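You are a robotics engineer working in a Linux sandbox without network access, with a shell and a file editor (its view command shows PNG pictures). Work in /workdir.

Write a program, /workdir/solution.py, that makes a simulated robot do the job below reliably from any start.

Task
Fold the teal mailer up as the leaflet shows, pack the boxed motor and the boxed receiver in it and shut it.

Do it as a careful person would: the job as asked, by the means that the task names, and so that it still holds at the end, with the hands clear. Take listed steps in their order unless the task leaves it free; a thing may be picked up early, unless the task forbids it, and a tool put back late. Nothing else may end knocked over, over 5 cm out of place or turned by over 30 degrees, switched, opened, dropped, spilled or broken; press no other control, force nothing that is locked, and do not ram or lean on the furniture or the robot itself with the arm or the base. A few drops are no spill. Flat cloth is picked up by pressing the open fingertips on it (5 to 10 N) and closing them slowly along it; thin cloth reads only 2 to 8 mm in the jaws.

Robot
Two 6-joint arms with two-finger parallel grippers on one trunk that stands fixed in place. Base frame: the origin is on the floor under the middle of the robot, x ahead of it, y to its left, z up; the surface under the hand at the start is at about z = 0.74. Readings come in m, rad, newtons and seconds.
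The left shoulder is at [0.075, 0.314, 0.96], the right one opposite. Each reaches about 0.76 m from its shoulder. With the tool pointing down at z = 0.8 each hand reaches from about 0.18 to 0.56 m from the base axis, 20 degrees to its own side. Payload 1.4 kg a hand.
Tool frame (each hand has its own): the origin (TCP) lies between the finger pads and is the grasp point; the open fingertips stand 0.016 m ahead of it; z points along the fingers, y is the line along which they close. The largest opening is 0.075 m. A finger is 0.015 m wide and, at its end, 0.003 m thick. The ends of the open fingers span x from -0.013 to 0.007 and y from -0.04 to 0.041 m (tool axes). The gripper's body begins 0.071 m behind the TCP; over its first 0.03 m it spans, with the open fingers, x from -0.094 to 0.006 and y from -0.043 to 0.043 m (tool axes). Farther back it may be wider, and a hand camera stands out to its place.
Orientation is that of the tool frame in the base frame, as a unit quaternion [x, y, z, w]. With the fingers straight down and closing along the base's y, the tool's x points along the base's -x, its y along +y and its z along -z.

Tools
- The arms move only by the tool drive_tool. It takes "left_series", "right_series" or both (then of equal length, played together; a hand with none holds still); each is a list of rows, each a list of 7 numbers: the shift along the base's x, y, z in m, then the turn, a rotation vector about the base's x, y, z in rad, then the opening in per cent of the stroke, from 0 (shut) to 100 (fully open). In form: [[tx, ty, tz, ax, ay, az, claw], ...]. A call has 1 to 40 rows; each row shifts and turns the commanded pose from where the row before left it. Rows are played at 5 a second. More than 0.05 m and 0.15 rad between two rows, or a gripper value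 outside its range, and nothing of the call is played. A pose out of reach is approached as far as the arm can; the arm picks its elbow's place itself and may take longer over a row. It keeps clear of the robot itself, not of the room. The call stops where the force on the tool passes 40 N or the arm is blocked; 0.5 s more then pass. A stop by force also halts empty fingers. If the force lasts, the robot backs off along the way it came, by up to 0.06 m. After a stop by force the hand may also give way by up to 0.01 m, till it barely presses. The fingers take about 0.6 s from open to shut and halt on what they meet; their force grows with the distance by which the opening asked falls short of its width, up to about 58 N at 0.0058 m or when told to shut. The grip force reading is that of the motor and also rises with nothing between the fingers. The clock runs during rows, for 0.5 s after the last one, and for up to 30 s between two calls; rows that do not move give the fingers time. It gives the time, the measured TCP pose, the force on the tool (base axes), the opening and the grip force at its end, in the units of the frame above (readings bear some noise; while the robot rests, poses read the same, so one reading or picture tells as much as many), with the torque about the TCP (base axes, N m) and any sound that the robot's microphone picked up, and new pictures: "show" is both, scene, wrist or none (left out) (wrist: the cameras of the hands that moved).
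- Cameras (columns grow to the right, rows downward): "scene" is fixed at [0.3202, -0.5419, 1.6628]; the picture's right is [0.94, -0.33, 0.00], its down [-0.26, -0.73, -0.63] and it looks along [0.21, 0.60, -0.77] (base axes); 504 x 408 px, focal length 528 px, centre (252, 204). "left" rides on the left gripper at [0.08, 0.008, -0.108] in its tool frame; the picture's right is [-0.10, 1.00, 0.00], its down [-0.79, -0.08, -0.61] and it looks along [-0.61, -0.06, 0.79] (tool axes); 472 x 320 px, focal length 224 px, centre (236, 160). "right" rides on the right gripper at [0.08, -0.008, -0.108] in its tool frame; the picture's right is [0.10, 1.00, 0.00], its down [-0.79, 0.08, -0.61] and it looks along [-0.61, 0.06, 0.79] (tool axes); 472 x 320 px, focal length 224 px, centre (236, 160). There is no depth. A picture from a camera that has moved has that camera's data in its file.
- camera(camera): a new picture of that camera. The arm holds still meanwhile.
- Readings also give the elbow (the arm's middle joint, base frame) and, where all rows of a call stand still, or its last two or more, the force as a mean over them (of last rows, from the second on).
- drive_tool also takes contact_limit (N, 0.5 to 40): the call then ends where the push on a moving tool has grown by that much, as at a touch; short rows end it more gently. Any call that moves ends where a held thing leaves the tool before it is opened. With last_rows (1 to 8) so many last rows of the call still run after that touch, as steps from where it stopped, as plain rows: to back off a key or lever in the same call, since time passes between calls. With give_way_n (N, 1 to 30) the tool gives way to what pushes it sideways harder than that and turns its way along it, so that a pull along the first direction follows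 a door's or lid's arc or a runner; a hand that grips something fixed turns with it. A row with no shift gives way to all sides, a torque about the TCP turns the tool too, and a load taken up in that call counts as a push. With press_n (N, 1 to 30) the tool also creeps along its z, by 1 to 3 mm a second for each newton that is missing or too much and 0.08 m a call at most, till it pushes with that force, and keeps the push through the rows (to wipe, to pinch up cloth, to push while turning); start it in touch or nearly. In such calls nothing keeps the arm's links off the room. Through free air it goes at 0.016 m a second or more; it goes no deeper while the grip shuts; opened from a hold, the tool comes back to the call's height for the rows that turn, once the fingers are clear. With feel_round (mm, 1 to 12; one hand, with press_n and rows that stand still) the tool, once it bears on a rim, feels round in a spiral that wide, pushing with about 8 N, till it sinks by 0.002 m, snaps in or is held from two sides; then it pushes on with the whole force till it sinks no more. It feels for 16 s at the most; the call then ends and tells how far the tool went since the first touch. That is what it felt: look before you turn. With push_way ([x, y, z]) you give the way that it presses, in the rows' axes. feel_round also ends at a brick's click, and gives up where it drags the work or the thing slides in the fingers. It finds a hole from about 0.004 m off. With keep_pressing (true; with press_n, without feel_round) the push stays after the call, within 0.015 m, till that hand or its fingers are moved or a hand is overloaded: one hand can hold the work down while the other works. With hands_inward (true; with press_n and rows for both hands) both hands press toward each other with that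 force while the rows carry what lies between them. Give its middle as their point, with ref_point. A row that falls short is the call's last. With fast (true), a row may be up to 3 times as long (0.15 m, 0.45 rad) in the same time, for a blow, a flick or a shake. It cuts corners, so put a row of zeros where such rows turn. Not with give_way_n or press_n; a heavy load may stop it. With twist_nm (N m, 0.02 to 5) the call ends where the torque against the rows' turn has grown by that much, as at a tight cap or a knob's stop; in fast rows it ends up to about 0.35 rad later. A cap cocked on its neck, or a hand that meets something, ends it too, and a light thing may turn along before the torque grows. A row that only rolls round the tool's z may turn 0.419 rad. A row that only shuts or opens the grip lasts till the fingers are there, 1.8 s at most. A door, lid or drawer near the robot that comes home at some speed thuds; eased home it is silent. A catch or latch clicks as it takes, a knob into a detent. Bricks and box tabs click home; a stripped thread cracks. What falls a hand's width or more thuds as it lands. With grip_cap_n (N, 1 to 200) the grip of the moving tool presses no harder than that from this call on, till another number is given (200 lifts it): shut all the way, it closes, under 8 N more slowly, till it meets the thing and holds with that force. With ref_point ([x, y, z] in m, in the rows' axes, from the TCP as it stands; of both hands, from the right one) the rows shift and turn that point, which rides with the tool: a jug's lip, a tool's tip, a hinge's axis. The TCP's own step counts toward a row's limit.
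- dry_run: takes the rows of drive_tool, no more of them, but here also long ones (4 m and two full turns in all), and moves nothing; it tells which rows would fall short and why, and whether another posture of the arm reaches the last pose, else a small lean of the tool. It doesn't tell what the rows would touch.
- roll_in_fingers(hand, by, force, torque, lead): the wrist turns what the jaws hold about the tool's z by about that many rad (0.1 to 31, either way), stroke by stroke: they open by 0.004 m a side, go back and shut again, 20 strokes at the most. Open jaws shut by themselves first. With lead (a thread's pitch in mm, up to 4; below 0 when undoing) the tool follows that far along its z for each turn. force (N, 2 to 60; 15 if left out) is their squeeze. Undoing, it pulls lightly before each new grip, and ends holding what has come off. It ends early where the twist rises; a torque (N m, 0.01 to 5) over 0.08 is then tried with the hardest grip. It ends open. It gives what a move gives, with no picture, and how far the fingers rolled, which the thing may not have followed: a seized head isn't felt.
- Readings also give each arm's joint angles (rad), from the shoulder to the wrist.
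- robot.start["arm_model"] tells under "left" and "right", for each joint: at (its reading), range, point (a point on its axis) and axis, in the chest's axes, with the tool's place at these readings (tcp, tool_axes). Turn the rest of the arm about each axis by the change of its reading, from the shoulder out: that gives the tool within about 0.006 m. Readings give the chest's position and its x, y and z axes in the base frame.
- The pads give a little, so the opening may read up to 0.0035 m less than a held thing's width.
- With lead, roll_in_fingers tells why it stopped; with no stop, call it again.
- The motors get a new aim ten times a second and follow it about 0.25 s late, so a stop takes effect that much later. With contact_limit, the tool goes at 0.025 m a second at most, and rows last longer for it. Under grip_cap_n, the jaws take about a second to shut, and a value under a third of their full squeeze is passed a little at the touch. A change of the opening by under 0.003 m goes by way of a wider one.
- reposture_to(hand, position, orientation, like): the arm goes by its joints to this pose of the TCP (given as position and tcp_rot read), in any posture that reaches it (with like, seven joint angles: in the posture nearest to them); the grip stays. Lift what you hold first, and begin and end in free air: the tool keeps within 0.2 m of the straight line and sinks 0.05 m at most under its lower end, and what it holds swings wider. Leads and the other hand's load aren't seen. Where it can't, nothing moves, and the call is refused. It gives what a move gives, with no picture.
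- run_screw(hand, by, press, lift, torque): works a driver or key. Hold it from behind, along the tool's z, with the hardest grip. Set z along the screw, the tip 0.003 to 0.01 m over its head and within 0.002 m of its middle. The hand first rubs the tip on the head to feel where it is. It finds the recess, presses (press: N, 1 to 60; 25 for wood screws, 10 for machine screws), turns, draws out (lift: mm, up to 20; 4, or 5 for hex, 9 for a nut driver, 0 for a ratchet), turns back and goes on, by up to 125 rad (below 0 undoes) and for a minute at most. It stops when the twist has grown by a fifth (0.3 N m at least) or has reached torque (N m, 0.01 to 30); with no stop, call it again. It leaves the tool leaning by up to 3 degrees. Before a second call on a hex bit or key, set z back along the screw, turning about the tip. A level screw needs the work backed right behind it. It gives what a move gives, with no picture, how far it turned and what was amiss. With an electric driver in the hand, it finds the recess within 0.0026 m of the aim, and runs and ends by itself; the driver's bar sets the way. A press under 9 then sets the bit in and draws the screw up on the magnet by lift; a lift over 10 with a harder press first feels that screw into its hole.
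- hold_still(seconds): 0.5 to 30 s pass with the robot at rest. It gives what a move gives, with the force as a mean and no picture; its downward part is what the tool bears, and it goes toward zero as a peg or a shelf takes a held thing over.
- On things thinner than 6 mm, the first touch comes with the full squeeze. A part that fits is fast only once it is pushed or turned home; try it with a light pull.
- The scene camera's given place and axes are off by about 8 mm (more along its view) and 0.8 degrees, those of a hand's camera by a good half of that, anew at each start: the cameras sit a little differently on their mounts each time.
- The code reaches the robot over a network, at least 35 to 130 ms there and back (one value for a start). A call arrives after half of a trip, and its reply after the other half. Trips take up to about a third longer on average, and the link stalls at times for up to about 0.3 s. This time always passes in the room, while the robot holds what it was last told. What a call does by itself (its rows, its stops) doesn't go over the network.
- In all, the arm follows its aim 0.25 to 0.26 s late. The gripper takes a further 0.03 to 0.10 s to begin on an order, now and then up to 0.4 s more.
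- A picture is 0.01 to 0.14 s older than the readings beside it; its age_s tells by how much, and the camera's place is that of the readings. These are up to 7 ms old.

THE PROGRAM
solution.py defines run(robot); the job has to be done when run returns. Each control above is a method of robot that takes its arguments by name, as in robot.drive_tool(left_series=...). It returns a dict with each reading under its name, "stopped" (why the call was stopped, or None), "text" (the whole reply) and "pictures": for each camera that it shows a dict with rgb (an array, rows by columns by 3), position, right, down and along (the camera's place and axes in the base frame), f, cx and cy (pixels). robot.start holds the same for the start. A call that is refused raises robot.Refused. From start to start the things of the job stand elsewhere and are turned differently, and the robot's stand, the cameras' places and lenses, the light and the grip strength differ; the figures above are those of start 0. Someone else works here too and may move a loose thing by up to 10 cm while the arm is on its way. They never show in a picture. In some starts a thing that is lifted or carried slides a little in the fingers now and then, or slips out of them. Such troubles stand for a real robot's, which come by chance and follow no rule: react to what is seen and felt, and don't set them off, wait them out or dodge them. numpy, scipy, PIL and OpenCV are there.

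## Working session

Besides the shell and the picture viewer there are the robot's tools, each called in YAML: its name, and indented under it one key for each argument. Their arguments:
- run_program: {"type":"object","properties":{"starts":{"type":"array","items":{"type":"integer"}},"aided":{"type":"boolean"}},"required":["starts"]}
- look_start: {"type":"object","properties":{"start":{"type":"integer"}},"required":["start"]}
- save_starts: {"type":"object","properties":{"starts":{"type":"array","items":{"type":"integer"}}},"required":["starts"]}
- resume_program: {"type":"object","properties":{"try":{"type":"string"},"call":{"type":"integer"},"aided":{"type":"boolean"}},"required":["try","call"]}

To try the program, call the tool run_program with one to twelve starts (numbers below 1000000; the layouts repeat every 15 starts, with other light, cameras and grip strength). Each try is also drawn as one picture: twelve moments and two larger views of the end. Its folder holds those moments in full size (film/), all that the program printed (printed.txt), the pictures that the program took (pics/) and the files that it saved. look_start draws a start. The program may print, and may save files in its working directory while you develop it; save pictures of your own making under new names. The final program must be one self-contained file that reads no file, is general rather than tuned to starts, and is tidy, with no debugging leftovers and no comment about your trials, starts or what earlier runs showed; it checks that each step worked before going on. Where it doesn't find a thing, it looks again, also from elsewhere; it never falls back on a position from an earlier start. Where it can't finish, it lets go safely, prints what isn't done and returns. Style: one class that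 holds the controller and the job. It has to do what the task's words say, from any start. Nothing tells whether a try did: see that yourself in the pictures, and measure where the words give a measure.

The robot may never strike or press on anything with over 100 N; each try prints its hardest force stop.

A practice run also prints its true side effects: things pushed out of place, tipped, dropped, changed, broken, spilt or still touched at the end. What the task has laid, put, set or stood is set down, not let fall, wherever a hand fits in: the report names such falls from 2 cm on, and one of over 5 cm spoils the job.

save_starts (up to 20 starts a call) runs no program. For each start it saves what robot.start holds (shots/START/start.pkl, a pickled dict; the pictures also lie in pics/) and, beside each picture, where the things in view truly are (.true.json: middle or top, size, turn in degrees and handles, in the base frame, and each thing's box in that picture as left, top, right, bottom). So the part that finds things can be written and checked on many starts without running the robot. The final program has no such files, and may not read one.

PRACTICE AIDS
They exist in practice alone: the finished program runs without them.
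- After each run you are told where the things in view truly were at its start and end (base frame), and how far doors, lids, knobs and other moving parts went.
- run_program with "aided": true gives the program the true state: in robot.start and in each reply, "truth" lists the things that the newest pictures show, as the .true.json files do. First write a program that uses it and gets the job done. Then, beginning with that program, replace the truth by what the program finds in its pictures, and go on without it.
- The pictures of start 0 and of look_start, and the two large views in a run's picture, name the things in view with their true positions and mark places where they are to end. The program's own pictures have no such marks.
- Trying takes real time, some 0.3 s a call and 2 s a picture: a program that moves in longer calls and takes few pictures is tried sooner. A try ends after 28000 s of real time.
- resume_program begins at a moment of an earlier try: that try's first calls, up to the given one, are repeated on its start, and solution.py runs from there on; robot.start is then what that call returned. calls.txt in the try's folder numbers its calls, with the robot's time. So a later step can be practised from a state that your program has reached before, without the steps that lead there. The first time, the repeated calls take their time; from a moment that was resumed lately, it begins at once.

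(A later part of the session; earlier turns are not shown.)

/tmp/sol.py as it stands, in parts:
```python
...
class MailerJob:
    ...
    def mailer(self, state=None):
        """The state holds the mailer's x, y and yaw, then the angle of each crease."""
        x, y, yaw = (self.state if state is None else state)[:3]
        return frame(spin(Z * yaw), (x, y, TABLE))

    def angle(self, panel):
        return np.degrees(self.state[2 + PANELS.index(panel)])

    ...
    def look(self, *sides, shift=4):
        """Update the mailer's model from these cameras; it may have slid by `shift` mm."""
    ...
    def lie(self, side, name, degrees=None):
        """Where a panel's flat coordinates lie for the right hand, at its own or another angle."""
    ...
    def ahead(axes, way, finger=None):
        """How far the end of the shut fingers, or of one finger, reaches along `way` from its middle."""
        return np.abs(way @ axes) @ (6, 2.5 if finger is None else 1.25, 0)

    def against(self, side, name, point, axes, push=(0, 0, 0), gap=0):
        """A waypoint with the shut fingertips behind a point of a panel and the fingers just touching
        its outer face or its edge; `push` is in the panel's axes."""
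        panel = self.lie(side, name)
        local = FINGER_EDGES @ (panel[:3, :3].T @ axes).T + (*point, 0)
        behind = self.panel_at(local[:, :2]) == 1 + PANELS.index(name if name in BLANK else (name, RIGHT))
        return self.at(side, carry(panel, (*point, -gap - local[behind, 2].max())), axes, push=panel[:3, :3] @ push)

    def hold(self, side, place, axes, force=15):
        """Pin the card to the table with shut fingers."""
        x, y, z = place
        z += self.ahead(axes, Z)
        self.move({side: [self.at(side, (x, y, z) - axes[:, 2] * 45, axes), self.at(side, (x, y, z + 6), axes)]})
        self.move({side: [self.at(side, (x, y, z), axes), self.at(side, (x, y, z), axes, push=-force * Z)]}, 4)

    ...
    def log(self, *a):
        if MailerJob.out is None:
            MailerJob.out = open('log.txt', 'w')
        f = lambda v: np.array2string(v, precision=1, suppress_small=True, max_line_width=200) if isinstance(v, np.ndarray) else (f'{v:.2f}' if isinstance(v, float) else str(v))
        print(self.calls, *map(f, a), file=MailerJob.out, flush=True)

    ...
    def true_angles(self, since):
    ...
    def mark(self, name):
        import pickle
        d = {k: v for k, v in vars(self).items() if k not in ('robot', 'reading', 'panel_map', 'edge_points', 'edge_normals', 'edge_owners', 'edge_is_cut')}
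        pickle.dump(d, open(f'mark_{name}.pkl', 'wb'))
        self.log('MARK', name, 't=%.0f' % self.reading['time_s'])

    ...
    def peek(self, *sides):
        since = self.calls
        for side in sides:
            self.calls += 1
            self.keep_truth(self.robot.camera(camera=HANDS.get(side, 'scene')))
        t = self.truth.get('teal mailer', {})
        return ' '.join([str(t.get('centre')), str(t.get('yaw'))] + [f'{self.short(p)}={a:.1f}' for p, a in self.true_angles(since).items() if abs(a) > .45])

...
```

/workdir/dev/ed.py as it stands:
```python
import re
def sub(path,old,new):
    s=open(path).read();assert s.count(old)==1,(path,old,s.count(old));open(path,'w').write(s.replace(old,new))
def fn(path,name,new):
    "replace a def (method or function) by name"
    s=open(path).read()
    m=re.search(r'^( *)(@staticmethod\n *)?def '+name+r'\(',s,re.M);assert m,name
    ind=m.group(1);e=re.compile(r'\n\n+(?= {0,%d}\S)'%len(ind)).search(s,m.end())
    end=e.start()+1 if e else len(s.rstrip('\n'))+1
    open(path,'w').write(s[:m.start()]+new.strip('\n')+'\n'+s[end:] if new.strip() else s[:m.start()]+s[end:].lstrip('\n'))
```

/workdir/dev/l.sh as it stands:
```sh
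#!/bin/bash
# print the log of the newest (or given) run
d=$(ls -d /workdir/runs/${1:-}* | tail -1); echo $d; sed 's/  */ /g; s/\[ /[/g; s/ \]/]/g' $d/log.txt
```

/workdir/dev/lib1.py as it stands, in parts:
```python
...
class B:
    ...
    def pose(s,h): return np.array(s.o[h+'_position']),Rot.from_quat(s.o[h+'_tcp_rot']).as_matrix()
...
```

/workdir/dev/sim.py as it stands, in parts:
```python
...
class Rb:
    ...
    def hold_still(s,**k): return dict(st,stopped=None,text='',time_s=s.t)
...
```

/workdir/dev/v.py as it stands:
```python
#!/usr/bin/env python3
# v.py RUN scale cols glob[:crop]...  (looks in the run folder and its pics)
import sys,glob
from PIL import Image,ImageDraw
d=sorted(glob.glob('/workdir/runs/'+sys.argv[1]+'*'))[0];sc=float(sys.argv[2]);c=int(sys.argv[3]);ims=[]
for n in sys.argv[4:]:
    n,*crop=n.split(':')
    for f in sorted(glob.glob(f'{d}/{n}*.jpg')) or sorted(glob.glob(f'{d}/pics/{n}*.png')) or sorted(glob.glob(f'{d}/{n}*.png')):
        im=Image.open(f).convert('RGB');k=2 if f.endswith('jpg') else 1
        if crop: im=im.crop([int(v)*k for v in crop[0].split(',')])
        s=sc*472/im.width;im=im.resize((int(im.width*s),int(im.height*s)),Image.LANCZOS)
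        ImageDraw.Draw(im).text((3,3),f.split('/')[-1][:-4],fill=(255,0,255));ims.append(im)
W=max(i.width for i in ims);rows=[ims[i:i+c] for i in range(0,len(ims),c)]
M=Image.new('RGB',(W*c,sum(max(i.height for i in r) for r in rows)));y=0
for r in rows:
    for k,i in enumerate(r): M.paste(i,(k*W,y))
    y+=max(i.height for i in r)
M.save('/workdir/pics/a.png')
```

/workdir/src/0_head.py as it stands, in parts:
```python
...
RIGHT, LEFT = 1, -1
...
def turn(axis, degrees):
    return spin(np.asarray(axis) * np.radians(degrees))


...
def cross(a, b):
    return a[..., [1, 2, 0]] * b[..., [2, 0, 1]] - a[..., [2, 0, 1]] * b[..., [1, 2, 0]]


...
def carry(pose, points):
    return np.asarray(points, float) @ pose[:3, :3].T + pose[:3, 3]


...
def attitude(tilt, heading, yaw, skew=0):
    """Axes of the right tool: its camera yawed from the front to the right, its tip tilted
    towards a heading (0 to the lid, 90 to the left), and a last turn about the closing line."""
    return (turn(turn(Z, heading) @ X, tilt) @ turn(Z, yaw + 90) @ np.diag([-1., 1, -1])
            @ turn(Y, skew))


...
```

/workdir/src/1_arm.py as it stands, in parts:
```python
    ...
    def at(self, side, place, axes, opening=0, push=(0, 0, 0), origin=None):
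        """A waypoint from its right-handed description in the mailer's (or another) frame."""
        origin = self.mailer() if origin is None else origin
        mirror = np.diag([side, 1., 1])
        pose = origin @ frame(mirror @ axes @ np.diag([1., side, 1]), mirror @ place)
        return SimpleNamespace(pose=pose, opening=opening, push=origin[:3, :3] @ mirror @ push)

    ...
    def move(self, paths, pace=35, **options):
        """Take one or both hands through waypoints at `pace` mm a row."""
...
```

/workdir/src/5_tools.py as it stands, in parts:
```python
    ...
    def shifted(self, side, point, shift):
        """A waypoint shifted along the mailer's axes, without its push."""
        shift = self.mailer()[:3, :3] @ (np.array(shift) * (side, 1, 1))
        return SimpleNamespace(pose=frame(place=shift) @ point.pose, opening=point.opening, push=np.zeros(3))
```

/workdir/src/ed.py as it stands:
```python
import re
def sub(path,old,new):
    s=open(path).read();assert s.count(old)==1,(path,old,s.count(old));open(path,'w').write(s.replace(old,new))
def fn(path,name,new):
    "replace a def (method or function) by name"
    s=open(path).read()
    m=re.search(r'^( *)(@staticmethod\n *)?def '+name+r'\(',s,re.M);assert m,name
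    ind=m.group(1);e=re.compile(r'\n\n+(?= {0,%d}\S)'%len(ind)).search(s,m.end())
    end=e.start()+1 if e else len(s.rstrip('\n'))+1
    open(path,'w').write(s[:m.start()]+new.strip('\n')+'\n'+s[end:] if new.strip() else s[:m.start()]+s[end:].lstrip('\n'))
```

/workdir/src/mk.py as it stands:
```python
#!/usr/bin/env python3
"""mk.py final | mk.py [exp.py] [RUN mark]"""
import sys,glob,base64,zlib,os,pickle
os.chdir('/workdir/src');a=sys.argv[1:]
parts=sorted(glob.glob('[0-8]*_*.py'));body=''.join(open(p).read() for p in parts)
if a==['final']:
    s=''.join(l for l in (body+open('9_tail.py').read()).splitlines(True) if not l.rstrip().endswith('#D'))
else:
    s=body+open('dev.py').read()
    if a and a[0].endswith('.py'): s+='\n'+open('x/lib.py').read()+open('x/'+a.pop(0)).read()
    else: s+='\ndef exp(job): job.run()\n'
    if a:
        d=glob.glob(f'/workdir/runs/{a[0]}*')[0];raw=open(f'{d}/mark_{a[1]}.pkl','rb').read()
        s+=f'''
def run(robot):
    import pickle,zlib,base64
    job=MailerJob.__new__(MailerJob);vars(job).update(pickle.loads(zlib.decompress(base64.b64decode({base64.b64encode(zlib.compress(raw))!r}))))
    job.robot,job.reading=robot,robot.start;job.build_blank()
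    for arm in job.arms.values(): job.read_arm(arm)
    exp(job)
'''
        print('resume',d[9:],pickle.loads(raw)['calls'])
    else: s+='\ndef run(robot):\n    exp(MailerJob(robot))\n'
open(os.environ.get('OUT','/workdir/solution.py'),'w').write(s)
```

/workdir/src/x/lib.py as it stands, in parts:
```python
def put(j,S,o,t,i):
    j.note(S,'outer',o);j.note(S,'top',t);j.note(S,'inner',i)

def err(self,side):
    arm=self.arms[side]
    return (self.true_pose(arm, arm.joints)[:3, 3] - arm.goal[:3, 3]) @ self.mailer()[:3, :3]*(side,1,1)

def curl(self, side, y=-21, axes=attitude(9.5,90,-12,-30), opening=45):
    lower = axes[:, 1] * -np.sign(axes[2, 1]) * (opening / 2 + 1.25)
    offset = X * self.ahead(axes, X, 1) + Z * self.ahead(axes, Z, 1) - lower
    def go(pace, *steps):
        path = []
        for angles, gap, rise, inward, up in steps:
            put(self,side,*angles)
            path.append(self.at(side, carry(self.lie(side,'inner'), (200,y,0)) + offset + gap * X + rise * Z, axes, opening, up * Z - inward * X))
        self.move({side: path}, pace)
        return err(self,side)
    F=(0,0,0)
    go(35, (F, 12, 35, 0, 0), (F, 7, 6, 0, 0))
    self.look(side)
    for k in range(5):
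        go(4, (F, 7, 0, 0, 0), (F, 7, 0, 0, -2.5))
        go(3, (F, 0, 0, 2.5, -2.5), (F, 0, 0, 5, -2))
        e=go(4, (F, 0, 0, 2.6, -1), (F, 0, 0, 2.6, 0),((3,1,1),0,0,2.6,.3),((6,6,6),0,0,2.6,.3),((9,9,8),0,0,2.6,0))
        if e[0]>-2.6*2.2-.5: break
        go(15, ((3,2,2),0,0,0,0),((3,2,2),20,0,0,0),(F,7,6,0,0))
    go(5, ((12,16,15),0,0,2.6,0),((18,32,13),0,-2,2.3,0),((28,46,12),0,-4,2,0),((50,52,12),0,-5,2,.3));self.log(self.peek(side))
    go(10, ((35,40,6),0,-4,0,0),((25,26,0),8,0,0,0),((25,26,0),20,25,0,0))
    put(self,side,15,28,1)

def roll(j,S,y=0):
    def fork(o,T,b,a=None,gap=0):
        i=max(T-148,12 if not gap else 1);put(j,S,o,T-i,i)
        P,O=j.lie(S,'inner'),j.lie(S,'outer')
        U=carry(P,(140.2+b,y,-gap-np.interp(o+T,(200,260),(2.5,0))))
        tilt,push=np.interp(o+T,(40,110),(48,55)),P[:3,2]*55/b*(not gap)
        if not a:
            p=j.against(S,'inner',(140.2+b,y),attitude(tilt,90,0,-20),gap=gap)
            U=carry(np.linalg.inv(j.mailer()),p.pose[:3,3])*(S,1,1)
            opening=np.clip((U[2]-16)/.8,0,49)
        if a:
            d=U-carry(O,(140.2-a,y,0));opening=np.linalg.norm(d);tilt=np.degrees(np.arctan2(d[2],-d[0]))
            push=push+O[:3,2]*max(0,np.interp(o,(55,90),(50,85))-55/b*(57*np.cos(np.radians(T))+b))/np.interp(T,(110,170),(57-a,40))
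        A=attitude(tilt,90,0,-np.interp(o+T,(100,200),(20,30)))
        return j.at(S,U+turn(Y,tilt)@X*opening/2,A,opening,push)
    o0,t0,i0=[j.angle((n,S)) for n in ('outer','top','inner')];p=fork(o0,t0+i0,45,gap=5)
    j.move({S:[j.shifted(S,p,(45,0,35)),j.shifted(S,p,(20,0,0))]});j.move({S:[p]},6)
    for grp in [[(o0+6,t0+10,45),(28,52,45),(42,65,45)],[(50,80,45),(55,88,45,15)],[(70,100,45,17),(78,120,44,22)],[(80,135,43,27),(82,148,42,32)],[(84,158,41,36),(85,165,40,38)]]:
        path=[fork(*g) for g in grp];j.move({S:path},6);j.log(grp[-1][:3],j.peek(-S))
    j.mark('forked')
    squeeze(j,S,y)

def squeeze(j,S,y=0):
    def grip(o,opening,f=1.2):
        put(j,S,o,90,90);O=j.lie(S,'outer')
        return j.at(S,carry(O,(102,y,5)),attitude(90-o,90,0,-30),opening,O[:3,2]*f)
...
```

```bash
cd /workdir; dev/l.sh | cut -c1-220
```

```text
/workdir/runs/053_start3
57 l [31.2 -9.8 11.8] e [1.2 0.2 0.2] F [-0.5 -0.1 -0.4] w0
58 l [32.6 -9.8 1.4] e [2.6 0.2 -4.1] F [0.1 -0.2 -12.8] w0
59 r [187.9 -18.3 11.4] e [1. -2.2 -1.4] F [0.2 -0.4 0.5] w45
60 LOOK [1] 0.88/118 [400.3 -1.5] -90.3 d [-0.6 -0.2] 
61 r [188.1 -19.1 6.8] e [1.3 -3. 0.] F [-0.5 0.9 -4.2] w45
62 r [180.1 -19.1 7.1] e [0.2 -3.1 0.3] F [-5.6 1.7 -4.9] w46
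63 r [163.7 -11.3 46.] e [-10.4 4.8 4.7] F [-0.8 -0.3 -0.5] w45
64 r [188.7 -17. 13.4] e [1.8 -0.9 0.6] F [-0.5 1.2 -2.8] w45
65 r [188.4 -18.7 6.9] e [1.5 -2.7 0.1] F [-0.5 1. -4.4] w45
66 r [177.1 -19.7 7.7] e [-2.7 -3.6 0.9] F [-5. 1.5 -4.6] w45
67 r [172.8 -19.3 41.] e [-1.3 -3.2 -0.2] F [-2.5 0.7 -0.8] w45
68 r [63.9 -14. 107.1] e [-14.3 2.1 4.4] F [0.2 -0.4 0.7] w45
69 [0.414, -0.001, 0.741] -91.0 Ro=5.0 Rt=27.1 Ri=-1.3
70 r [173.8 -16. 103.] e [0.3 0.1 0.1] F [0. 0.3 -0.6] w45
71 LOOK [1] 0.98/180 [402.4 -2.9] -90.4 d [2.1 -1.4] Ro=5(5) Rt=28~5(27)
71 MARK curled t=97
72 r [207. -1. 14.3] e [-0.3 -1. -1.2] F [0.1 0.1 0.1] w0
73 r [186.3 -1.7 13.9] e [-1. -1.7 -1.6] F [0.8 -0.6 0.4] w0
74 r [131.3 -3.1 62.4] e [-0.7 -3.1 -1.8] F [-0.8 0.2 -0.1] w49
75 (42, 65, 45) [0.414, -0.001, 0.741] -91.0 Ro=37.7 Rt=57.4 Ri=8.3
76 r [96.6 -3.2 55.2] e [0.7 -3.2 -2.1] F [-1.3 0.5 -1.] w51
77 (55, 88, 45) [0.414, -0.001, 0.741] -91.0 Ro=50.5 Rt=76.9 Ri=10.7
78 r [66.5 -0.8 43.5] e [-5.3 -0.8 1.3] F [-0.5 0.6 -1.4] w42
79 (78, 120, 44) [0.414, 0.0, 0.741] -91.0 Ro=83.7 Rt=103.1 Ri=9.3
80 r [64. 2. 32.8] e [-10.6 2. 5.5] F [-0.5 0.8 -2.2] w27
81 (82, 148, 42) [0.414, 0.0, 0.741] -91.0 Ro=100.6 Rt=127.2 Ri=7.9
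82 r [77.1 3.1 33.4] e [-1.5 3.1 12.] F [-3.6 3.8 -8.7] w15
83 (85, 165, 40) [0.415, 0.0, 0.741] -90.0 Ro=82.5 Rt=161.0 Ri=-7.3
83 MARK forked t=116
84 r [73.7 4. 25.6] e [-6. 4. 5.3] F [0.5 -0.4 1.] w21
85 shut [0.415, 0.0, 0.741] -90.0 Ro=84.1 Rt=154.8 Ri=-1.8
86 r [73.8 4.3 25.7] e [-5.9 4.3 5.4] F [0.5 -0.4 1.1] w20
87 shut [0.415, 0.0, 0.742] -90.0 Ro=84.3 Rt=161.2 Ri=-9.0
88 r [70.8 5.6 36.5] e [-6.6 5.6 16.8] F [0.1 2.1 -1.5] w20
89 97 [0.415, 0.001, 0.748] -90.0 Ro=84.6 Rt=161.3 Ri=-9.4 Lfe=4.2 Lbe=4.1 Lo=4.9
90 r [73.3 5.9 27.1] e [-6.4 5.9 6.8] F [1.2 0.1 -0.] w20
91 r [79.2 -28.8 91.8] e [-0.7 1.2 1.5] F [-0.2 0.3 -1.] w36
93 free [0.415, 0.001, 0.741] -90.0 front=0.5 Ro=50.3 Rt=96.2 Ri=1.6 Lfe=1.4 Lbe=1.4 Lo=0.9
```

```bash
cd /workdir; ls runs/053_start3/pics runs/053_start3/film; dev/v.py 053 1 3 '0[789]*_left' '09*_right' | head
```

```text
runs/053_start3/film:
00_65s.png
01_67s.png
02_74s.png
03_80s.png
04_88s.png
05_93s.png
06_100s.png
07_105s.png
08_112s.png
09_118s.png
10_127s.png
11_128s.png

runs/053_start3/pics:
068_scene.json
068_scene.png
073_right.json
073_right.png
085_right.json
085_right.png
087_right.json
087_right.png
092_left.json
092_left.png
095_left.json
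095_left.png
098_left.json
098_left.png
100_left.json
100_left.png
102_left.json
102_left.png
105_left.json
105_left.png
107_left.json
107_left.png
109_left.json
109_left.png
113_left.json
113_left.png
114_right.json
114_right.png
```

View /workdir/pics/a.png

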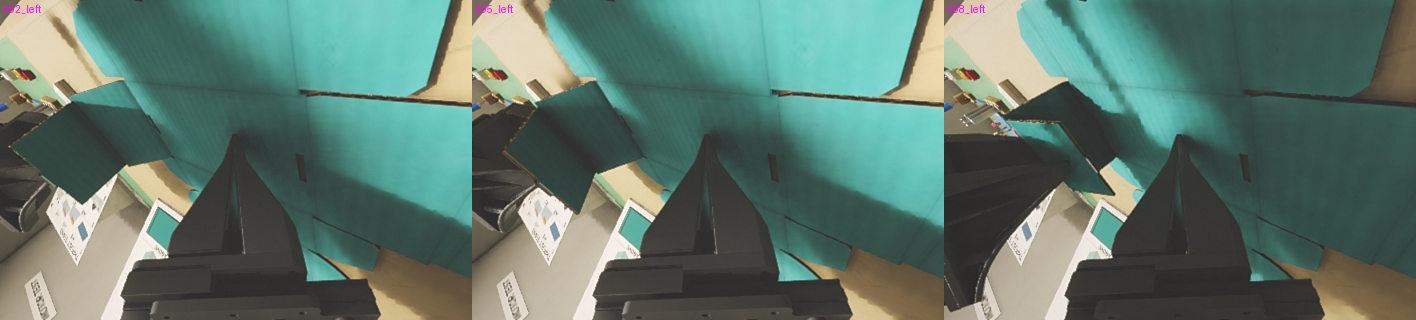

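```bash
cd /workdir; dev/v.py 053 1 3 '10*_left:0,40,260,240' '11*_left:0,40,260,240' 
```

```text
(no output)
```

View /workdir/pics/a.png

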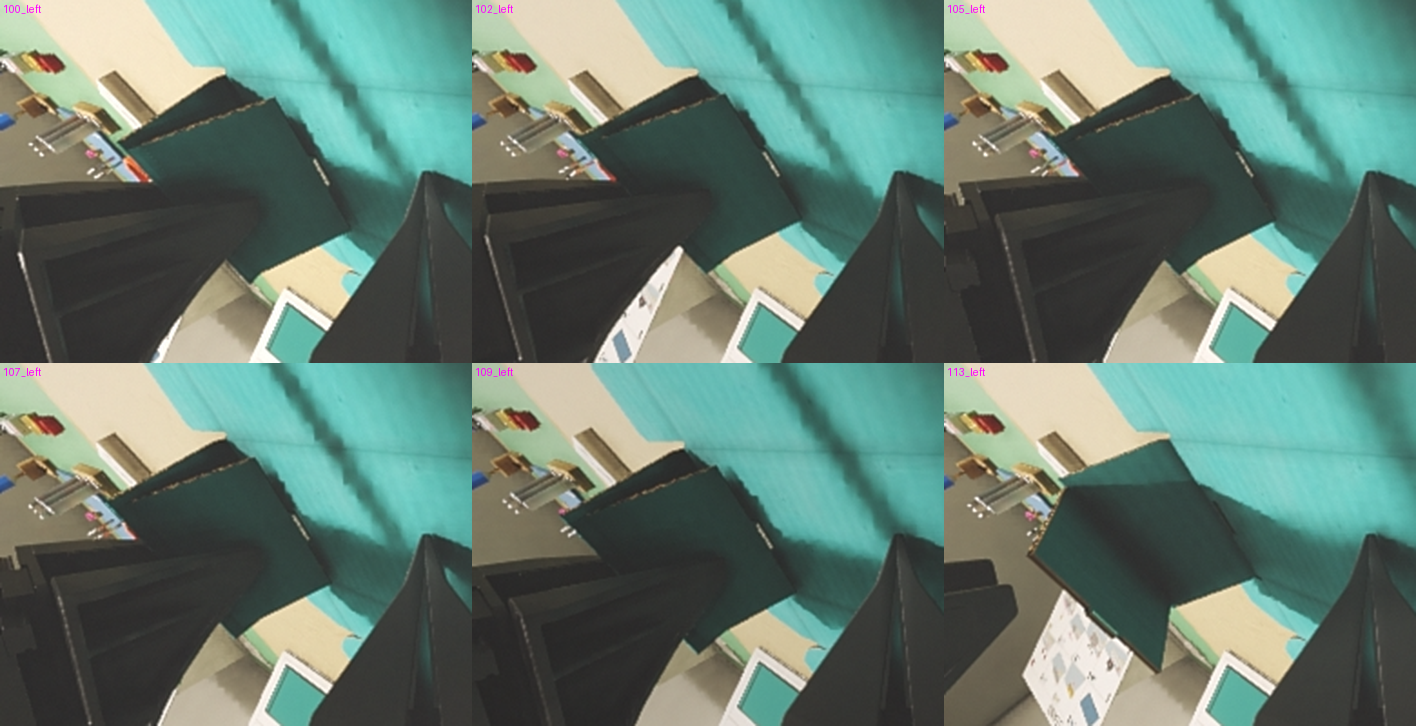

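```bash
cd /workdir/runs; grep -h -o "[RL]i=[0-9]*" */log.txt | sort -t= -k2 -n | tail -5; grep "[RL]i=[2-9][0-9]" */log.txt | cut -c1-200 | head -20; for r in 044 045 046 047 048 049 050; do echo $r; grep -E "Ro=|Rt=|Ri=" ${r}_*/log.txt | cut -c1-150; done
```

```text
Ri=130
Ri=131
Ri=132
Ri=133
Ri=134
047_start3/log.txt:120 (42, 65, 45) [0.413, 0.011, 0.741] -85.0 back=44.6 Rbe=52.6 Rt=6.1 Ri=67.4 Lo=0.6
047_start3/log.txt:138 free [0.413, 0.011, 0.741] -85.0 back=41.1 Rbe=50.9 Ro=1.1 Rt=1.0 Ri=78.8 Lo=0.5
044
109 [0.41, 0.002, 0.741] -89.0 back=45.0 lid=8.2 Rbe=52.9 Ro=2.5 Rt=0.8 Ri=0.5
111 [0.41, 0.002, 0.741] -89.0 back=45.0 lid=8.2 Rbe=52.9 Ro=6.2 Rt=5.4 Ri=4.9
118 [0.41, 0.002, 0.741] -89.0 back=45.0 lid=8.2 Rbe=52.8 Ro=2.8 Rt=1.1 Ri=0.8
120 [0.41, 0.002, 0.741] -89.0 back=45.0 lid=8.2 Rbe=52.8 Ro=6.3 Rt=4.8 Ri=4.3
127 [0.41, 0.002, 0.741] -89.0 back=45.0 lid=8.2 Rbe=52.8 Ro=2.3 Rt=0.7
129 [0.41, 0.002, 0.741] -89.0 back=45.0 lid=8.2 Rbe=52.8 Ro=6.9 Rt=4.4 Ri=3.9
134 [0.41, 0.002, 0.741] -89.0 back=45.0 lid=8.2 Rbe=52.8 Ri=0.5
136 [0.41, 0.002, 0.741] -89.0 back=45.0 lid=8.2 Rbe=52.8 Ro=2.3 Rt=0.9 Ri=0.7
138 [0.41, 0.002, 0.741] -89.0 back=45.0 lid=8.2 Rbe=52.8 Ro=0.5 Rt=1.2 Ri=1.3
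045
112 [0.41, 0.002, 0.741] -89.0 back=45.0 Rbe=52.8 Ro=12.9 Rt=14.0 Ri=13.0
114 [0.41, 0.002, 0.741] -89.0 back=45.0 Rbe=52.8 Ro=21.8 Rt=65.7 Ri=13.3
116 LOOK [1] 0.91/124 [397.9  -0.3] -88.8 d [ 2.1 -1.6] back=45(45) lid=8 Rbe=54(53) Ro=6(6) Rt=32~5(31)
120 [0.41, 0.002, 0.741] -89.0 back=44.6 Rbe=57.8 Ro=51.1 Rt=62.4 Ri=8.7
122 (90, 26, 20) [0.41, 0.002, 0.741] -89.0 back=43.9 Rbe=57.3 Ro=50.9 Rt=104.2 Ri=9.7
124 (90, 45, 28) [0.41, 0.002, 0.741] -89.0 back=41.9 Rbe=35.4 Ro=29.6 Rt=134.8 Ri=10.6
126 (90, 62, 45) [0.41, 0.002, 0.741] -89.0 back=34.6 Rbe=40.8 Ro=37.0 Rt=138.7 Ri=15.2
128 (90, 72, 60) [0.41, 0.002, 0.741] -89.0 back=36.3 Rbe=26.2 Ro=22.5 Rt=148.4 Ri=10.3
130 (90, 84, 76) [0.41, 0.002, 0.741] -89.0 back=35.4 Rbe=28.3 Ro=24.6 Rt=148.1 Ri=9.8
132 (90, 90, 90) [0.41, 0.002, 0.741] -89.0 back=35.2 Rbe=29.7 Ro=25.8 Rt=148.0 Ri=8.3
134 shut [0.41, 0.002, 0.741] -89.0 back=35.1 Rbe=30.9 Ro=27.0 Rt=147.7 Ri=8.0
137 free [0.41, 0.002, 0.741] -89.0 back=36.2 Rbe=40.3 Ro=24.9 Rt=88.1 Ri=2.3
046
112 [0.41, 0.002, 0.741] -89.0 back=45.0 Rbe=52.8 Ro=12.8 Rt=13.8 Ri=12.9
114 [0.41, 0.002, 0.741] -89.0 back=45.0 Rbe=52.8 Ro=13.0 Rt=26.9 Ri=-1.0
116 LOOK [1] 0.88/134 [397.7  -0.1] -88.6 d [ 1.9 -1.2] back=45(45) lid=8(8) Rbe=53(53) Ro=13(13) Rt=28~5(27)
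120 (42, 65, 45) [0.41, 0.002, 0.741] -89.0 back=45.0 Rbe=53.7 Ro=46.5 Rt=49.5 Ri=6.2
122 (55, 88, 45) [0.41, 0.002, 0.741] -89.0 back=43.7 Rbe=63.7 Ro=58.2 Rt=70.8 Ri=10.9
124 (90, 105, 45) [0.41, 0.002, 0.741] -89.0 back=43.1 Rbe=102.5 Ro=99.4 Rt=84.8 Ri=8.8
126 (90, 145, 42) [0.41, 0.002, 0.741] -89.0 back=37.0 Rbe=134.7 Ro=118.1 Rt=106.6 Ri=3.1
047
120 (42, 65, 45) [0.413, 0.011, 0.741] -85.0 back=44.6 Rbe=52.6 Rt=6.1 Ri=67.4 Lo=0.6
122 (55, 88, 45) [0.413, 0.011, 0.741] -85.0 back=44.6 Rbe=52.6 Rt=8.9 Ri=123.0 Lo=0.6
124 (78, 120, 44) [0.413, 0.011, 0.741] -85.0 back=42.7 Rbe=51.1 Rt=7.9 Ri=129.5 Lo=0.6
126 (82, 148, 42) [0.413, 0.011, 0.741] -85.0 back=41.9 Rbe=51.2 Rt=7.0 Ri=130.6 Lo=0.5
128 (85, 165, 40) [0.413, 0.011, 0.741] -85.0 back=41.5 Rbe=51.1 Rt=5.0 Ri=132.7 Lo=0.5
130 shut [0.413, 0.011, 0.741] -85.0 back=41.1 Rbe=50.9 Rt=3.0 Ri=134.6 Lo=0.5
132 shut [0.413, 0.011, 0.741] -85.0 back=41.1 Rbe=50.9 Rt=-0.6 Ri=133.8 Lo=0.5
134 97 [0.413, 0.011, 0.741] -85.0 back=41.1 Rbe=50.9 Ri=131.8 Lo=0.5
138 free [0.413, 0.011, 0.741] -85.0 back=41.1 Rbe=50.9 Ro=1.1 Rt=1.0 Ri=78.8 Lo=0.5
048
123 [0.41, 0.002, 0.741] -89.0 back=45.0 Rbe=52.8 Ro=0.7 Rt=-0.5 Ri=-0.5
125 [0.41, 0.002, 0.741] -89.0 back=45.0 lid=8.1 Rbe=52.8 Ro=0.7
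049
357 [0.409, 0.003, 0.741] -88.0 back=44.8 lid=7.6 Rt=0.5 Ri=0.6
050
```

```bash
cd /workdir/src; python3 - <<'E'
from ed import *
sub('x/lib.py','''    go(5, ((12,16,15),0,0,2.6,0),((18,32,13),0,-2,2.3,0),((28,46,12),0,-4,2,0),((50,52,12),0,-5,2,.3));self.log(self.peek(side))
    go(10, ((35,40,6),0,-4,0,0),((25,26,0),8,0,0,0),((25,26,0),20,25,0,0))
    put(self,side,15,28,1)
''','''    go(4, ((6,12,18),0,-1,2.6,0),((1,12,33),0,-2,2.3,-.3),((0,10,50),0,-5,2,-.5));self.log(self.peek(-side))
    def face(a,b,f,gap=0):
        put(self,side,0,5,a-5);P=self.lie(side,'inner')
        return self.at(side,carry(P,(147.1+b,y,-1.25-gap))-lower,axes,opening,P[:3,2]*f-.3*Z)
    self.move({side:[face(80,41,1.4),face(95,38,1.4),face(115,36,1.4)]},5);self.log(self.peek(-side))
    if WAIT: self.robot.hold_still(seconds=WAIT);self.calls+=1;self.log(self.peek(-side))
    self.move({side:[face(90,40,0),face(55,56,0,5),self.shifted(side,face(55,56,0,5),(15,0,25))]},12)
    put(self,side,0,2,55)
''')
fn('x/lib.py','roll','''
def roll(j,S,y=0):
    def fork(o,T,b,a=None,gap=0):
        i=min(T-5,np.interp(T,(120,180),(105,95)));put(j,S,o,T-i,i)
        P,O=j.lie(S,'inner'),j.lie(S,'outer')
        U=carry(P,(147.1+b,y,-gap-np.interp(o+T,(200,260),(2.5,0))))
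        M=58*np.clip((T-55)/50,0,1)
        tilt,push=np.interp(o+T,(40,110),(48,55)),P[:3,2]*M/b
        if not a:
            p=j.against(S,'inner',(147.1+b,y),attitude(tilt,90,0,-20),gap=gap)
            U=carry(np.linalg.inv(j.mailer()),p.pose[:3,3])*(S,1,1)
            opening=np.clip((U[2]-16)/.8,0,49)
            push=push+P[:3,0]*.4*(not gap)
        if a:
            d=U-carry(O,(140.2-a,y,0));opening=np.linalg.norm(d);tilt=np.degrees(np.arctan2(d[2],-d[0]))
            push=push+O[:3,2]*max(0,50-np.cross(U-(83.2,y,1.5),push)@-Y)/(57-a)
        A=attitude(tilt,90,0,-np.interp(o+T,(100,200),(20,30)))
        return j.at(S,U+turn(Y,tilt)@X*opening/2,A,opening,push)
    o0,t0,i0=[j.angle((n,S)) for n in ('outer','top','inner')];p=fork(o0,t0+i0,40,gap=5)
    j.move({S:[j.shifted(S,p,(45,0,35)),j.shifted(S,p,(20,0,0))]});j.move({S:[p]},6)
    for grp in [[(o0+4,t0+i0+18,40),(18,92,40),(35,100,40)],[(50,102,40),(58,105,40,15)],[(70,112,40,17),(78,125,39,22)],[(80,138,38,27),(82,150,37,32)],[(84,160,36,35),(86,170,35,35)]]:
        path=[fork(*g) for g in grp];j.move({S:path},6);j.log(grp[-1][:3],j.peek(-S))
    j.mark('forked')
    squeeze(j,S,y)
''')
E
cat > x/a.py <<'E'
WAIT=25
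def exp(j):
    S=RIGHT;j.verbose=True
    j.hold(-S,(30,-10,3),attitude(40,85,10),14)
    curl(j,S)
    j.look(S);j.mark('curled')
    roll(j,S)
E
./mk.py a.py 051_start3 cal2; ../dev/sim.py
```

```text
resume runs/051_start3 56
ok t=48
```

resume_program:
  try: "runs/051_start3"
  call: 56
  aided: true

```text
start 3: the program crashed; ended at 113 s after 15 calls; force stops 0; side effects: mb box is still touched; picture: runs/054_start3/film.png
truly, at the start (base frame, m): teal mailer middle [0.452, -0.034, 0.741], turned -96.0 degrees; boxed motor middle [0.39, 0.242, 0.75], turned 45.0 degrees; teal mailer inside top [0.456, -0.034, 0.743], turned -96.0 degrees; boxed receiver middle [0.404, -0.3, 0.748], turned 23.0 degrees; teal mailer right front ear middle [0.371, -0.125, 0.741], turned to -0.0 degrees (shut 90.0, open 0.0); teal mailer right inner wall middle [0.434, -0.208, 0.741], turned to -0.0 degrees (shut 90.0, open 0.0); teal mailer right wall top middle [0.437, -0.177, 0.741], turned to -0.0 degrees (shut 90.0, open 0.0); teal mailer right outer wall middle [0.441, -0.145, 0.741], turned to -0.0 degrees (shut 90.0, open 0.0); teal mailer left front ear middle [0.39, 0.072, 0.741], turned to -0.0 degrees (shut 90.0, open 0.0); teal mailer front wall middle [0.379, -0.026, 0.741], turned to 0.0 degrees (shut 90.0, open 0.0); teal mailer right back ear middle [0.513, -0.139, 0.741], turned to 0.0 degrees (shut 90.0, open 0.0); teal mailer left outer wall middle [0.462, 0.078, 0.741], turned to -0.0 degrees (shut 90.0, open 0.0); teal mailer left wall top middle [0.466, 0.11, 0.741], turned to -0.0 degrees (shut 90.0, open 0.0); teal mailer left inner wall middle [0.469, 0.14, 0.741], turned to -0.0 degrees (shut 90.0, open 0.0); teal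 mailer back wall middle [0.524, -0.041, 0.741], turned to -0.0 degrees (shut 90.0, open 0.0); teal mailer right lid wing middle [0.586, -0.14, 0.741], turned to 0.0 degrees (shut 90.0, open 0.0)
truly, at the end (base frame, m): teal mailer middle [0.414, -0.001, 0.741], turned -91.0 degrees; boxed motor middle [0.39, 0.242, 0.75], turned 45.0 degrees; teal mailer inside top [0.418, -0.001, 0.743], turned -91.0 degrees; boxed receiver middle [0.404, -0.3, 0.748], turned 23.0 degrees; teal mailer left outer wall middle [0.416, 0.111, 0.742], turned to 0.1 degrees (shut 90.0, open 0.0); teal mailer front wall middle [0.342, 0.0, 0.742], turned to 0.1 degrees (shut 90.0, open 0.0); teal mailer left front ear middle [0.344, 0.099, 0.742], turned to 0.0 degrees (shut 90.0, open 0.0); teal mailer right inner wall middle [0.412, -0.175, 0.742], turned to 0.2 degrees (shut 90.0, open 0.0); teal mailer right wall top middle [0.413, -0.144, 0.742], turned to 0.1 degrees (shut 90.0, open 0.0); teal mailer back wall middle [0.487, -0.001, 0.741], turned to 0.0 degrees (shut 90.0, open 0.0); teal mailer left back ear middle [0.487, 0.098, 0.742], turned to 0.1 degrees (shut 90.0, open 0.0); teal mailer left wall top middle [0.416, 0.143, 0.742], turned to -0.0 degrees (shut 90.0, open 0.0); teal mailer right outer wall middle [0.413, -0.113, 0.741], turned to 0.0 degrees (shut 90.0, open 0.0); teal mailer right front ear middle [0.342, -0.099, 0.742], turned to -0.0 degrees (shut 90.0, open 0.0); teal mailer left inner wall middle [0.416, 0.174, 0.742], turned to -0.0 degrees (shut 90.0, open 0.0); teal mailer right back ear middle [0.485, -0.1, 0.742], turned to 0.0 degrees (shut 90.0, open 0.0)
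truly, parts that move: teal mailer right front ear turns from 90 (shut) to 0 (open) degrees: -0 at the start, -0 to -0 on the way, -0 at the end; teal mailer right inner wall turns from 90 (shut) to 0 (open) degrees: -0 at the start, -0 to 0.2 on the way, 0.2 at the end; teal mailer right wall top turns from 90 (shut) to 0 (open) degrees: -0 at the start, -0 to 0.1 on the way, 0.1 at the end; teal mailer right outer wall turns from 90 (shut) to 0 (open) degrees: -0 at the start, -0 to -0 on the way, 0 at the end; teal mailer left front ear turns from 90 (shut) to 0 (open) degrees: -0 at the start, -0 to -0 on the way, 0 at the end; teal mailer front wall turns from 90 (shut) to 0 (open) degrees: 0 at the start, 0 to 0.1 on the way, 0.1 at the end; teal mailer right back ear turns from 90 (shut) to 0 (open) degrees: 0 at the start, 0 to 0.1 on the way, 0 at the end; teal mailer left outer wall turns from 90 (shut) to 0 (open) degrees: -0 at the start, -0 to 0.1 on the way, 0.1 at the end
Traceback (most recent call last):
  File "solution.py", line 1054, in run
    exp(job)
    ~~~^^^^^
  File "solution.py", line 1047, in exp
    roll(j,S)
    ~~~~^^^^^
  File "solution.py", line 1025, in roll
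    j.move({S:[j.shifted(S,p,(45,0,35)),j.shifted(S,p,(20,0,0))]});j.move({S:[p]},6)
    ~~~~~~^^^^^^^^^^^^^^^^^^^^^^^^^^^^^^^^^^^^^^^^^^^^^^^^^^^^^^^^
  File "solution.py", line 287, in move
    plans = {side: self.plan(self.arms[side], path, pace) for side, path in paths.items()}
                   ~~~~~~~~~^^^^^^^^^^^^^^^^^^^^^^^^^^^^^
  File "solution.py", line 270, in plan
    raise Failed('a move would go through the table')
<run_path>.Failed: a move would go through the table
```

```bash
cd /workdir; dev/l.sh | cut -c1-220
```

```text
/workdir/runs/054_start3
57 l [30.6 -9.9 11.9] e [0.6 0.1 0.3] F [-0.2 -0.1 -0.3] w0
58 l [31.8 -10.2 1.4] e [1.8 -0.2 -4.1] F [0.6 -0.3 -12.4] w0
59 r [188. -18.1 11.8] e [1.1 -2.1 -1.] F [0.1 -0.6 0.9] w45
60 LOOK [1] 0.87/119 [400.7 -1.7] -90.4 d [-0.2 -0.4] 
61 r [187.8 -18.8 6.8] e [1. -2.7 -0.] F [-0.4 0.4 -3.1] w45
62 r [177.3 -20. 7.3] e [-2.6 -3.9 0.5] F [-5. 1.6 -4.4] w46
63 r [170.5 -18.7 40.8] e [-3.6 -2.6 -0.4] F [-1.9 0.8 -0.8] w45
64 r [145.4 -17.4 51.] e [-9.2 -1.4 1.4] F [-0.2 0.2 -0.3] w45
65 [0.414, -0.001, 0.741] -91.0
66 r [105.4 -17.2 38.1] e [-6.1 -1.1 -1.7] F [0.3 -0.7 1.4] w45
67 [0.414, -0.001, 0.741] -91.0
69 [0.414, -0.001, 0.741] -91.0
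70 r [177.4 -16.3 72.9] e [-0.2 -0.2 0.6] F [-0.2 0.5 -0.8] w45
71 LOOK [1] 0.98/176 [402.3 -3.] -90.6 d [1.6 -1.3] 
71 MARK curled t=113
```

```bash
cd /workdir; grep -h " T " runs/051_start3/log.txt runs/051_start11/log.txt | awk '{printf "%s %s %s/%s/%s s%s f%s d%s o%s | %.1f %.1f %.1f | %.1f %.1f %.1f  r=%.1f\n",$3,$4,$5,$7,$8,$9,$10,$11,$12,$15,$16,$17,$18,$19,$20,$18/$10}' | sort -k1,1 -s | head -70; dev/v.py 054 1 2 'v060*' '07*_left'
```

```text
-1 0 9/0/-30 s3.50 f3.20 d4 o35 | 2.4 2.4 0.7 | -1.9 1.9 0.8  r=-0.6
-1 -20 5/0/-8 s3.50 f1.80 d4 o50 | 5.1 -2.7 0.0 | -0.2 -2.2 -1.2  r=-0.1
-1 0 14/-12/-18 s3.50 f1.80 d4 o35 | -0.0 -2.6 0.9 | -0.7 -0.3 -1.3  r=-0.4
-1 -20 9/-12/-30 s4.50 f2.50 d4 o35 | 3.7 -1.8 0.4 | -1.4 0.1 -0.2  r=-0.5
-1 0 9/-12/-8 s4.50 f1.80 d2.50 o35 | -3.4 -3.0 1.1 | -1.0 -2.1 -1.0  r=-0.5
-1 -20 5/-12/-30 s5.50 f2.50 d4 o35 | -2.5 -2.4 0.9 | -0.5 -1.8 -0.6  r=-0.2
-1 -20 9/0/-30 s4.50 f3.20 d2.50 o50 | -2.5 -4.0 1.2 | -1.2 -3.5 -1.9  r=-0.4
-1 0 9/-12/-30 s5.50 f2.50 d4 o35 | -3.1 -4.0 1.0 | -1.5 -3.0 -1.8  r=-0.6
-1 -20 5/0/-8 s4.50 f1.80 d4 o50 | -0.6 -3.7 0.6 | -1.0 -1.5 -1.6  r=-0.6
-1 0 14/0/-18 s5.50 f2.50 d2.50 o50 | -3.3 -2.3 1.6 | -1.9 -1.9 -0.2  r=-0.7
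-1 -20 14/-12/-18 s5.50 f2.50 d2.50 o35 | -3.5 -1.2 1.4 | -1.8 -1.1 -0.1  r=-0.7
-1 0 9/0/-18 s5.50 f3.20 d2.50 o50 | -3.5 -2.4 1.5 | -2.1 -1.8 -0.5  r=-0.7
-1 0 14/0/-8 s5.50 f1.80 d4 o50 | -2.9 -2.8 1.3 | -6.2 2.1 0.7  r=-3.4
-1 0 5/0/-8 s3.50 f2.50 d2.50 o35 | -2.3 -1.9 1.4 | -10.0 3.1 1.0  r=-4.0
-1 -20 14/-12/-18 s5.50 f3.20 d2.50 o35 | -2.6 -1.2 1.2 | -1.0 -1.5 -0.9  r=-0.3
-1 0 9/-12/-30 s3.50 f2.50 d2.50 o35 | -2.1 -3.5 0.7 | -0.9 -2.7 -1.6  r=-0.4
-1 0 5/0/-30 s4.50 f3.20 d4 o35 | -2.2 -3.2 0.8 | -16.9 5.4 6.0  r=-5.3
-1 0 5/-12/-30 s4.50 f3.20 d4 o50 | -0.5 -1.8 0.7 | -1.0 -0.6 -0.3  r=-0.3
-1 0 9/-12/-8 s5.50 f3.20 d2.50 o35 | -3.5 -1.9 1.5 | -2.2 -1.7 -0.6  r=-0.7
-1 0 5/0/-30 s4.50 f2.50 d4 o50 | 0.0 -3.4 0.3 | -0.6 -1.8 -0.8  r=-0.2
-1 0 9/0/-30 s4.50 f1.80 d2.50 o35 | -2.8 -2.5 1.0 | -0.6 -1.2 -0.9  r=-0.3
-1 0 9/0/-8 s5.50 f3.20 d4 o50 | -3.2 -4.9 1.0 | -1.6 -4.5 -1.4  r=-0.5
-1 0 14/-12/-30 s3.50 f2.50 d4 o50 | 5.1 -2.0 -0.0 | -1.0 -1.8 -0.6  r=-0.4
-1 0 5/-12/-30 s3.50 f2.50 d4 o35 | -1.1 -2.9 0.6 | -14.0 4.3 3.6  r=-5.6
-1 -20 9/-12/-30 s3.50 f2.50 d4 o50 | 5.5 -2.1 -0.3 | -0.8 -1.2 -0.5  r=-0.3
-1 0 5/0/-18 s3.50 f2.50 d2.50 o50 | -1.8 -5.3 0.9 | -12.5 3.3 3.8  r=-5.0
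-1 0 5/-12/-30 s4.50 f1.80 d4 o35 | -2.8 -4.1 0.9 | -9.0 4.0 2.6  r=-5.0
-1 -20 14/0/-18 s3.50 f2.50 d4 o35 | -1.5 -4.3 0.9 | -0.6 -3.1 -1.3  r=-0.2
-1 0 5/0/-18 s3.50 f1.80 d2.50 o50 | -2.0 -3.3 1.3 | -0.2 -2.5 -1.1  r=-0.1
-1 -20 9/0/-30 s5.50 f1.80 d4 o35 | -2.5 -3.8 0.8 | 0.2 -2.1 -1.4  r=0.1
1 -20 5/0/-30 s5.50 f2.50 d4 o35 | -1.1 -3.5 0.3 | -0.1 -2.5 -1.7  r=-0.1
1 0 5/0/-30 s4.50 f2.50 d2.50 o50 | -1.9 -4.1 0.6 | -0.6 -3.4 -2.1  r=-0.2
1 -20 5/0/-30 s4.50 f1.80 d4 o35 | -2.0 -2.9 0.3 | -2.4 -2.6 -0.8  r=-1.3
1 0 5/-12/-8 s3.50 f1.80 d2.50 o50 | -0.5 -3.4 0.5 | -0.9 -3.1 -0.8  r=-0.5
1 -20 5/-12/-18 s4.50 f1.80 d4 o35 | -1.3 -2.5 0.8 | -3.1 -2.0 -0.2  r=-1.7
1 0 9/-12/-18 s5.50 f2.50 d2.50 o50 | -2.7 -4.1 0.7 | -1.1 -3.7 -1.8  r=-0.4
1 0 14/0/-8 s3.50 f1.80 d4 o35 | 6.0 -3.5 0.0 | -0.9 -0.3 -0.9  r=-0.5
1 -20 5/-12/-30 s3.50 f3.20 d2.50 o35 | -0.6 -3.0 0.7 | -1.2 -2.3 0.5  r=-0.4
1 0 9/-12/-8 s4.50 f3.20 d2.50 o35 | -3.0 -4.4 1.1 | -2.6 -3.9 -0.5  r=-0.8
1 0 14/0/-18 s4.50 f1.80 d4 o50 | 3.5 -2.5 0.4 | -1.1 -0.8 -0.8  r=-0.6
1 -20 5/-12/-30 s4.50 f3.20 d4 o50 | -1.8 -2.7 0.1 | -1.5 -2.0 -0.7  r=-0.5
1 -20 14/-12/-18 s4.50 f1.80 d2.50 o50 | -2.7 -2.1 1.0 | -0.9 -2.0 -1.4  r=-0.5
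1 -20 5/-12/-8 s4.50 f3.20 d4 o50 | 3.5 -6.9 -0.0 | -1.4 -5.0 -0.7  r=-0.4
1 0 5/0/-18 s3.50 f1.80 d4 o35 | 1.4 -2.6 0.5 | -7.1 2.8 1.8  r=-3.9
1 -20 9/0/-18 s3.50 f2.50 d4 o35 | 5.1 -1.3 0.6 | -1.2 -2.0 -0.7  r=-0.5
1 0 9/-12/-18 s5.50 f3.20 d4 o35 | 4.7 -3.2 0.4 | -2.7 -2.5 -1.1  r=-0.8
1 0 9/-12/-30 s3.50 f1.80 d2.50 o50 | -0.5 -4.1 0.5 | -0.5 -2.6 -1.5  r=-0.2
1 -20 5/0/-18 s3.50 f1.80 d2.50 o35 | -2.3 -3.0 0.9 | -0.7 -2.7 -0.9  r=-0.4
1 0 5/0/-18 s5.50 f2.50 d4 o35 | -2.2 -2.3 0.7 | -10.7 0.8 1.4  r=-4.3
1 -20 14/0/-18 s4.50 f1.80 d2.50 o50 | -2.0 -2.2 0.5 | -5.3 1.3 1.1  r=-2.9
1 -20 5/0/-18 s5.50 f1.80 d2.50 o50 | -2.1 -3.1 0.6 | -0.2 -2.4 -1.8  r=-0.1
1 0 14/0/-8 s5.50 f1.80 d2.50 o35 | -2.6 -2.1 0.9 | -0.6 -1.9 -1.5  r=-0.3
1 0 9/0/-30 s3.50 f2.50 d4 o35 | 3.6 -3.8 0.1 | -0.7 -2.5 -1.6  r=-0.3
1 -20 9/-12/-30 s5.50 f2.50 d2.50 o35 | -1.9 -3.0 0.4 | -0.9 -2.5 -1.2  r=-0.4
1 -20 14/-12/-8 s5.50 f2.50 d2.50 o50 | -2.5 -2.4 0.5 | -1.0 -2.4 -1.3  r=-0.4
1 0 14/0/-18 s3.50 f2.50 d4 o35 | 3.1 -2.3 0.4 | -1.1 -1.2 -0.8  r=-0.4
1 0 5/0/-18 s3.50 f3.20 d2.50 o50 | -1.5 -2.4 0.3 | -1.5 -2.2 -0.3  r=-0.5
1 0 5/-12/-30 s3.50 f2.50 d4 o50 | 1.5 -2.2 -0.1 | -0.4 -1.6 -1.0  r=-0.2
1 -20 5/0/-8 s3.50 f3.20 d4 o35 | -0.6 -3.9 0.2 | -12.0 -1.3 0.8  r=-3.7
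1 -20 14/-12/-18 s4.50 f1.80 d2.50 o50 | -2.1 -3.4 0.8 | -5.3 0.2 0.9  r=-3.0
1 -20 14/-12/-18 s5.50 f1.80 d4 o50 | -2.4 -2.0 0.5 | -0.2 -1.8 -2.0  r=-0.1
1 0 14/0/-30 s4.50 f3.20 d2.50 o50 | -2.2 -2.6 0.8 | -2.4 -2.1 -0.0  r=-0.7
1 -20 5/0/-30 s4.50 f1.80 d2.50 o50 | -2.0 -3.4 0.2 | -1.0 -2.6 -0.7  r=-0.6
1 -20 14/0/-8 s4.50 f3.20 d4 o35 | -2.6 -3.3 0.7 | -2.0 -3.4 -0.1  r=-0.6
1 0 5/-12/-18 s4.50 f3.20 d4 o35 | -1.8 -2.9 0.3 | -14.2 1.7 2.4  r=-4.4
1 -20 14/-12/-18 s4.50 f2.50 d2.50 o50 | -2.3 -1.7 0.6 | -1.9 -1.5 -1.1  r=-0.8
```

View /workdir/pics/a.png

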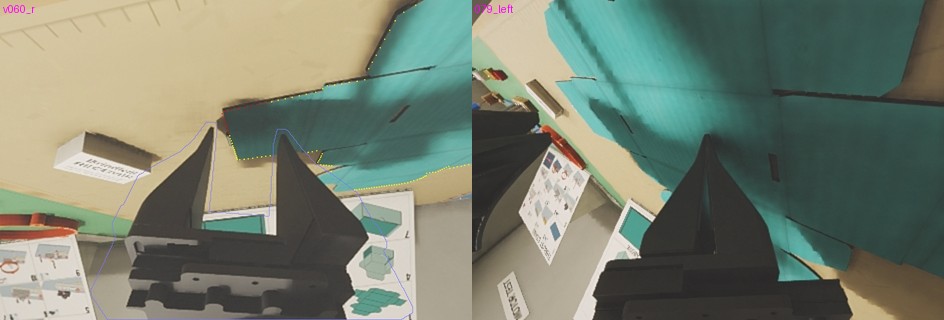

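```bash
cd /workdir/src; python3 - <<'E'
from ed import *
fn('x/lib.py','curl','''
def curl(self, side, y=-21, axes=attitude(9.5,90,-12,-24), opening=45, f=3.3):
    lower = axes[:, 1] * -np.sign(axes[2, 1]) * (opening / 2 + 1.25)
    offset = X * self.ahead(axes, X, 1) + Z * self.ahead(axes, Z, 1) - lower
    def go(pace, *steps):
        path = []
        for angles, gap, rise, inward, up in steps:
            put(self,side,*angles)
            path.append(self.at(side, carry(self.lie(side,'inner'), (200,y,0)) + offset + gap * X + rise * Z, axes, opening, up * Z - inward * X))
        self.move({side: path}, pace)
        return err(self,side)
    def face(a,b,f,gap=0):
        put(self,side,0,5,a-5);P=self.lie(side,'inner')
        return self.at(side,carry(P,(147.1+b,y,-1.25-gap))-lower,axes,opening,P[:3,2]*f-.3*Z)
    F=(0,0,0)
    for k in range(5):
        go(35, (F, 12, 35, 0, 0), (F, 7, 6, 0, 0))
        self.look(side)
        go(4, (F, 7, 0, 0, 0), (F, 7, 0, 0, -3))
        go(3, (F, 0, 0, 2.5, -3), (F, 0, 0, 5, -2.5))
        e=go(4, (F, 0, 0, f, -1), (F, 0, 0, f, 0),((3,1,1),0,0,f,.3),((6,6,6),0,0,f,.3),((9,9,8),0,-1,f,0))
        self.log(self.peek(-side))
        go(4, ((6,12,18),0,-2,2.8,0),((1,12,33),0,-3,2.3,-.3),((0,10,50),0,-6,2,-.5));self.log(self.peek(-side))
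        if self.true_angles(0)['inner',side]>15: break
    self.move({side:[face(80,41,1.4),face(95,38,1.4),face(115,36,1.4)]},5);self.log(self.peek(-side))
    if WAIT: self.robot.hold_still(seconds=WAIT);self.calls+=1;self.log(self.peek(-side))
    self.move({side:[face(90,40,0),face(55,56,0,5),self.shifted(side,face(55,56,0,5),(15,0,25))]},12)
    put(self,side,0,2,55)
''')
E
./mk.py a.py 051_start3 cal2
```

```text
resume runs/051_start3 56
```

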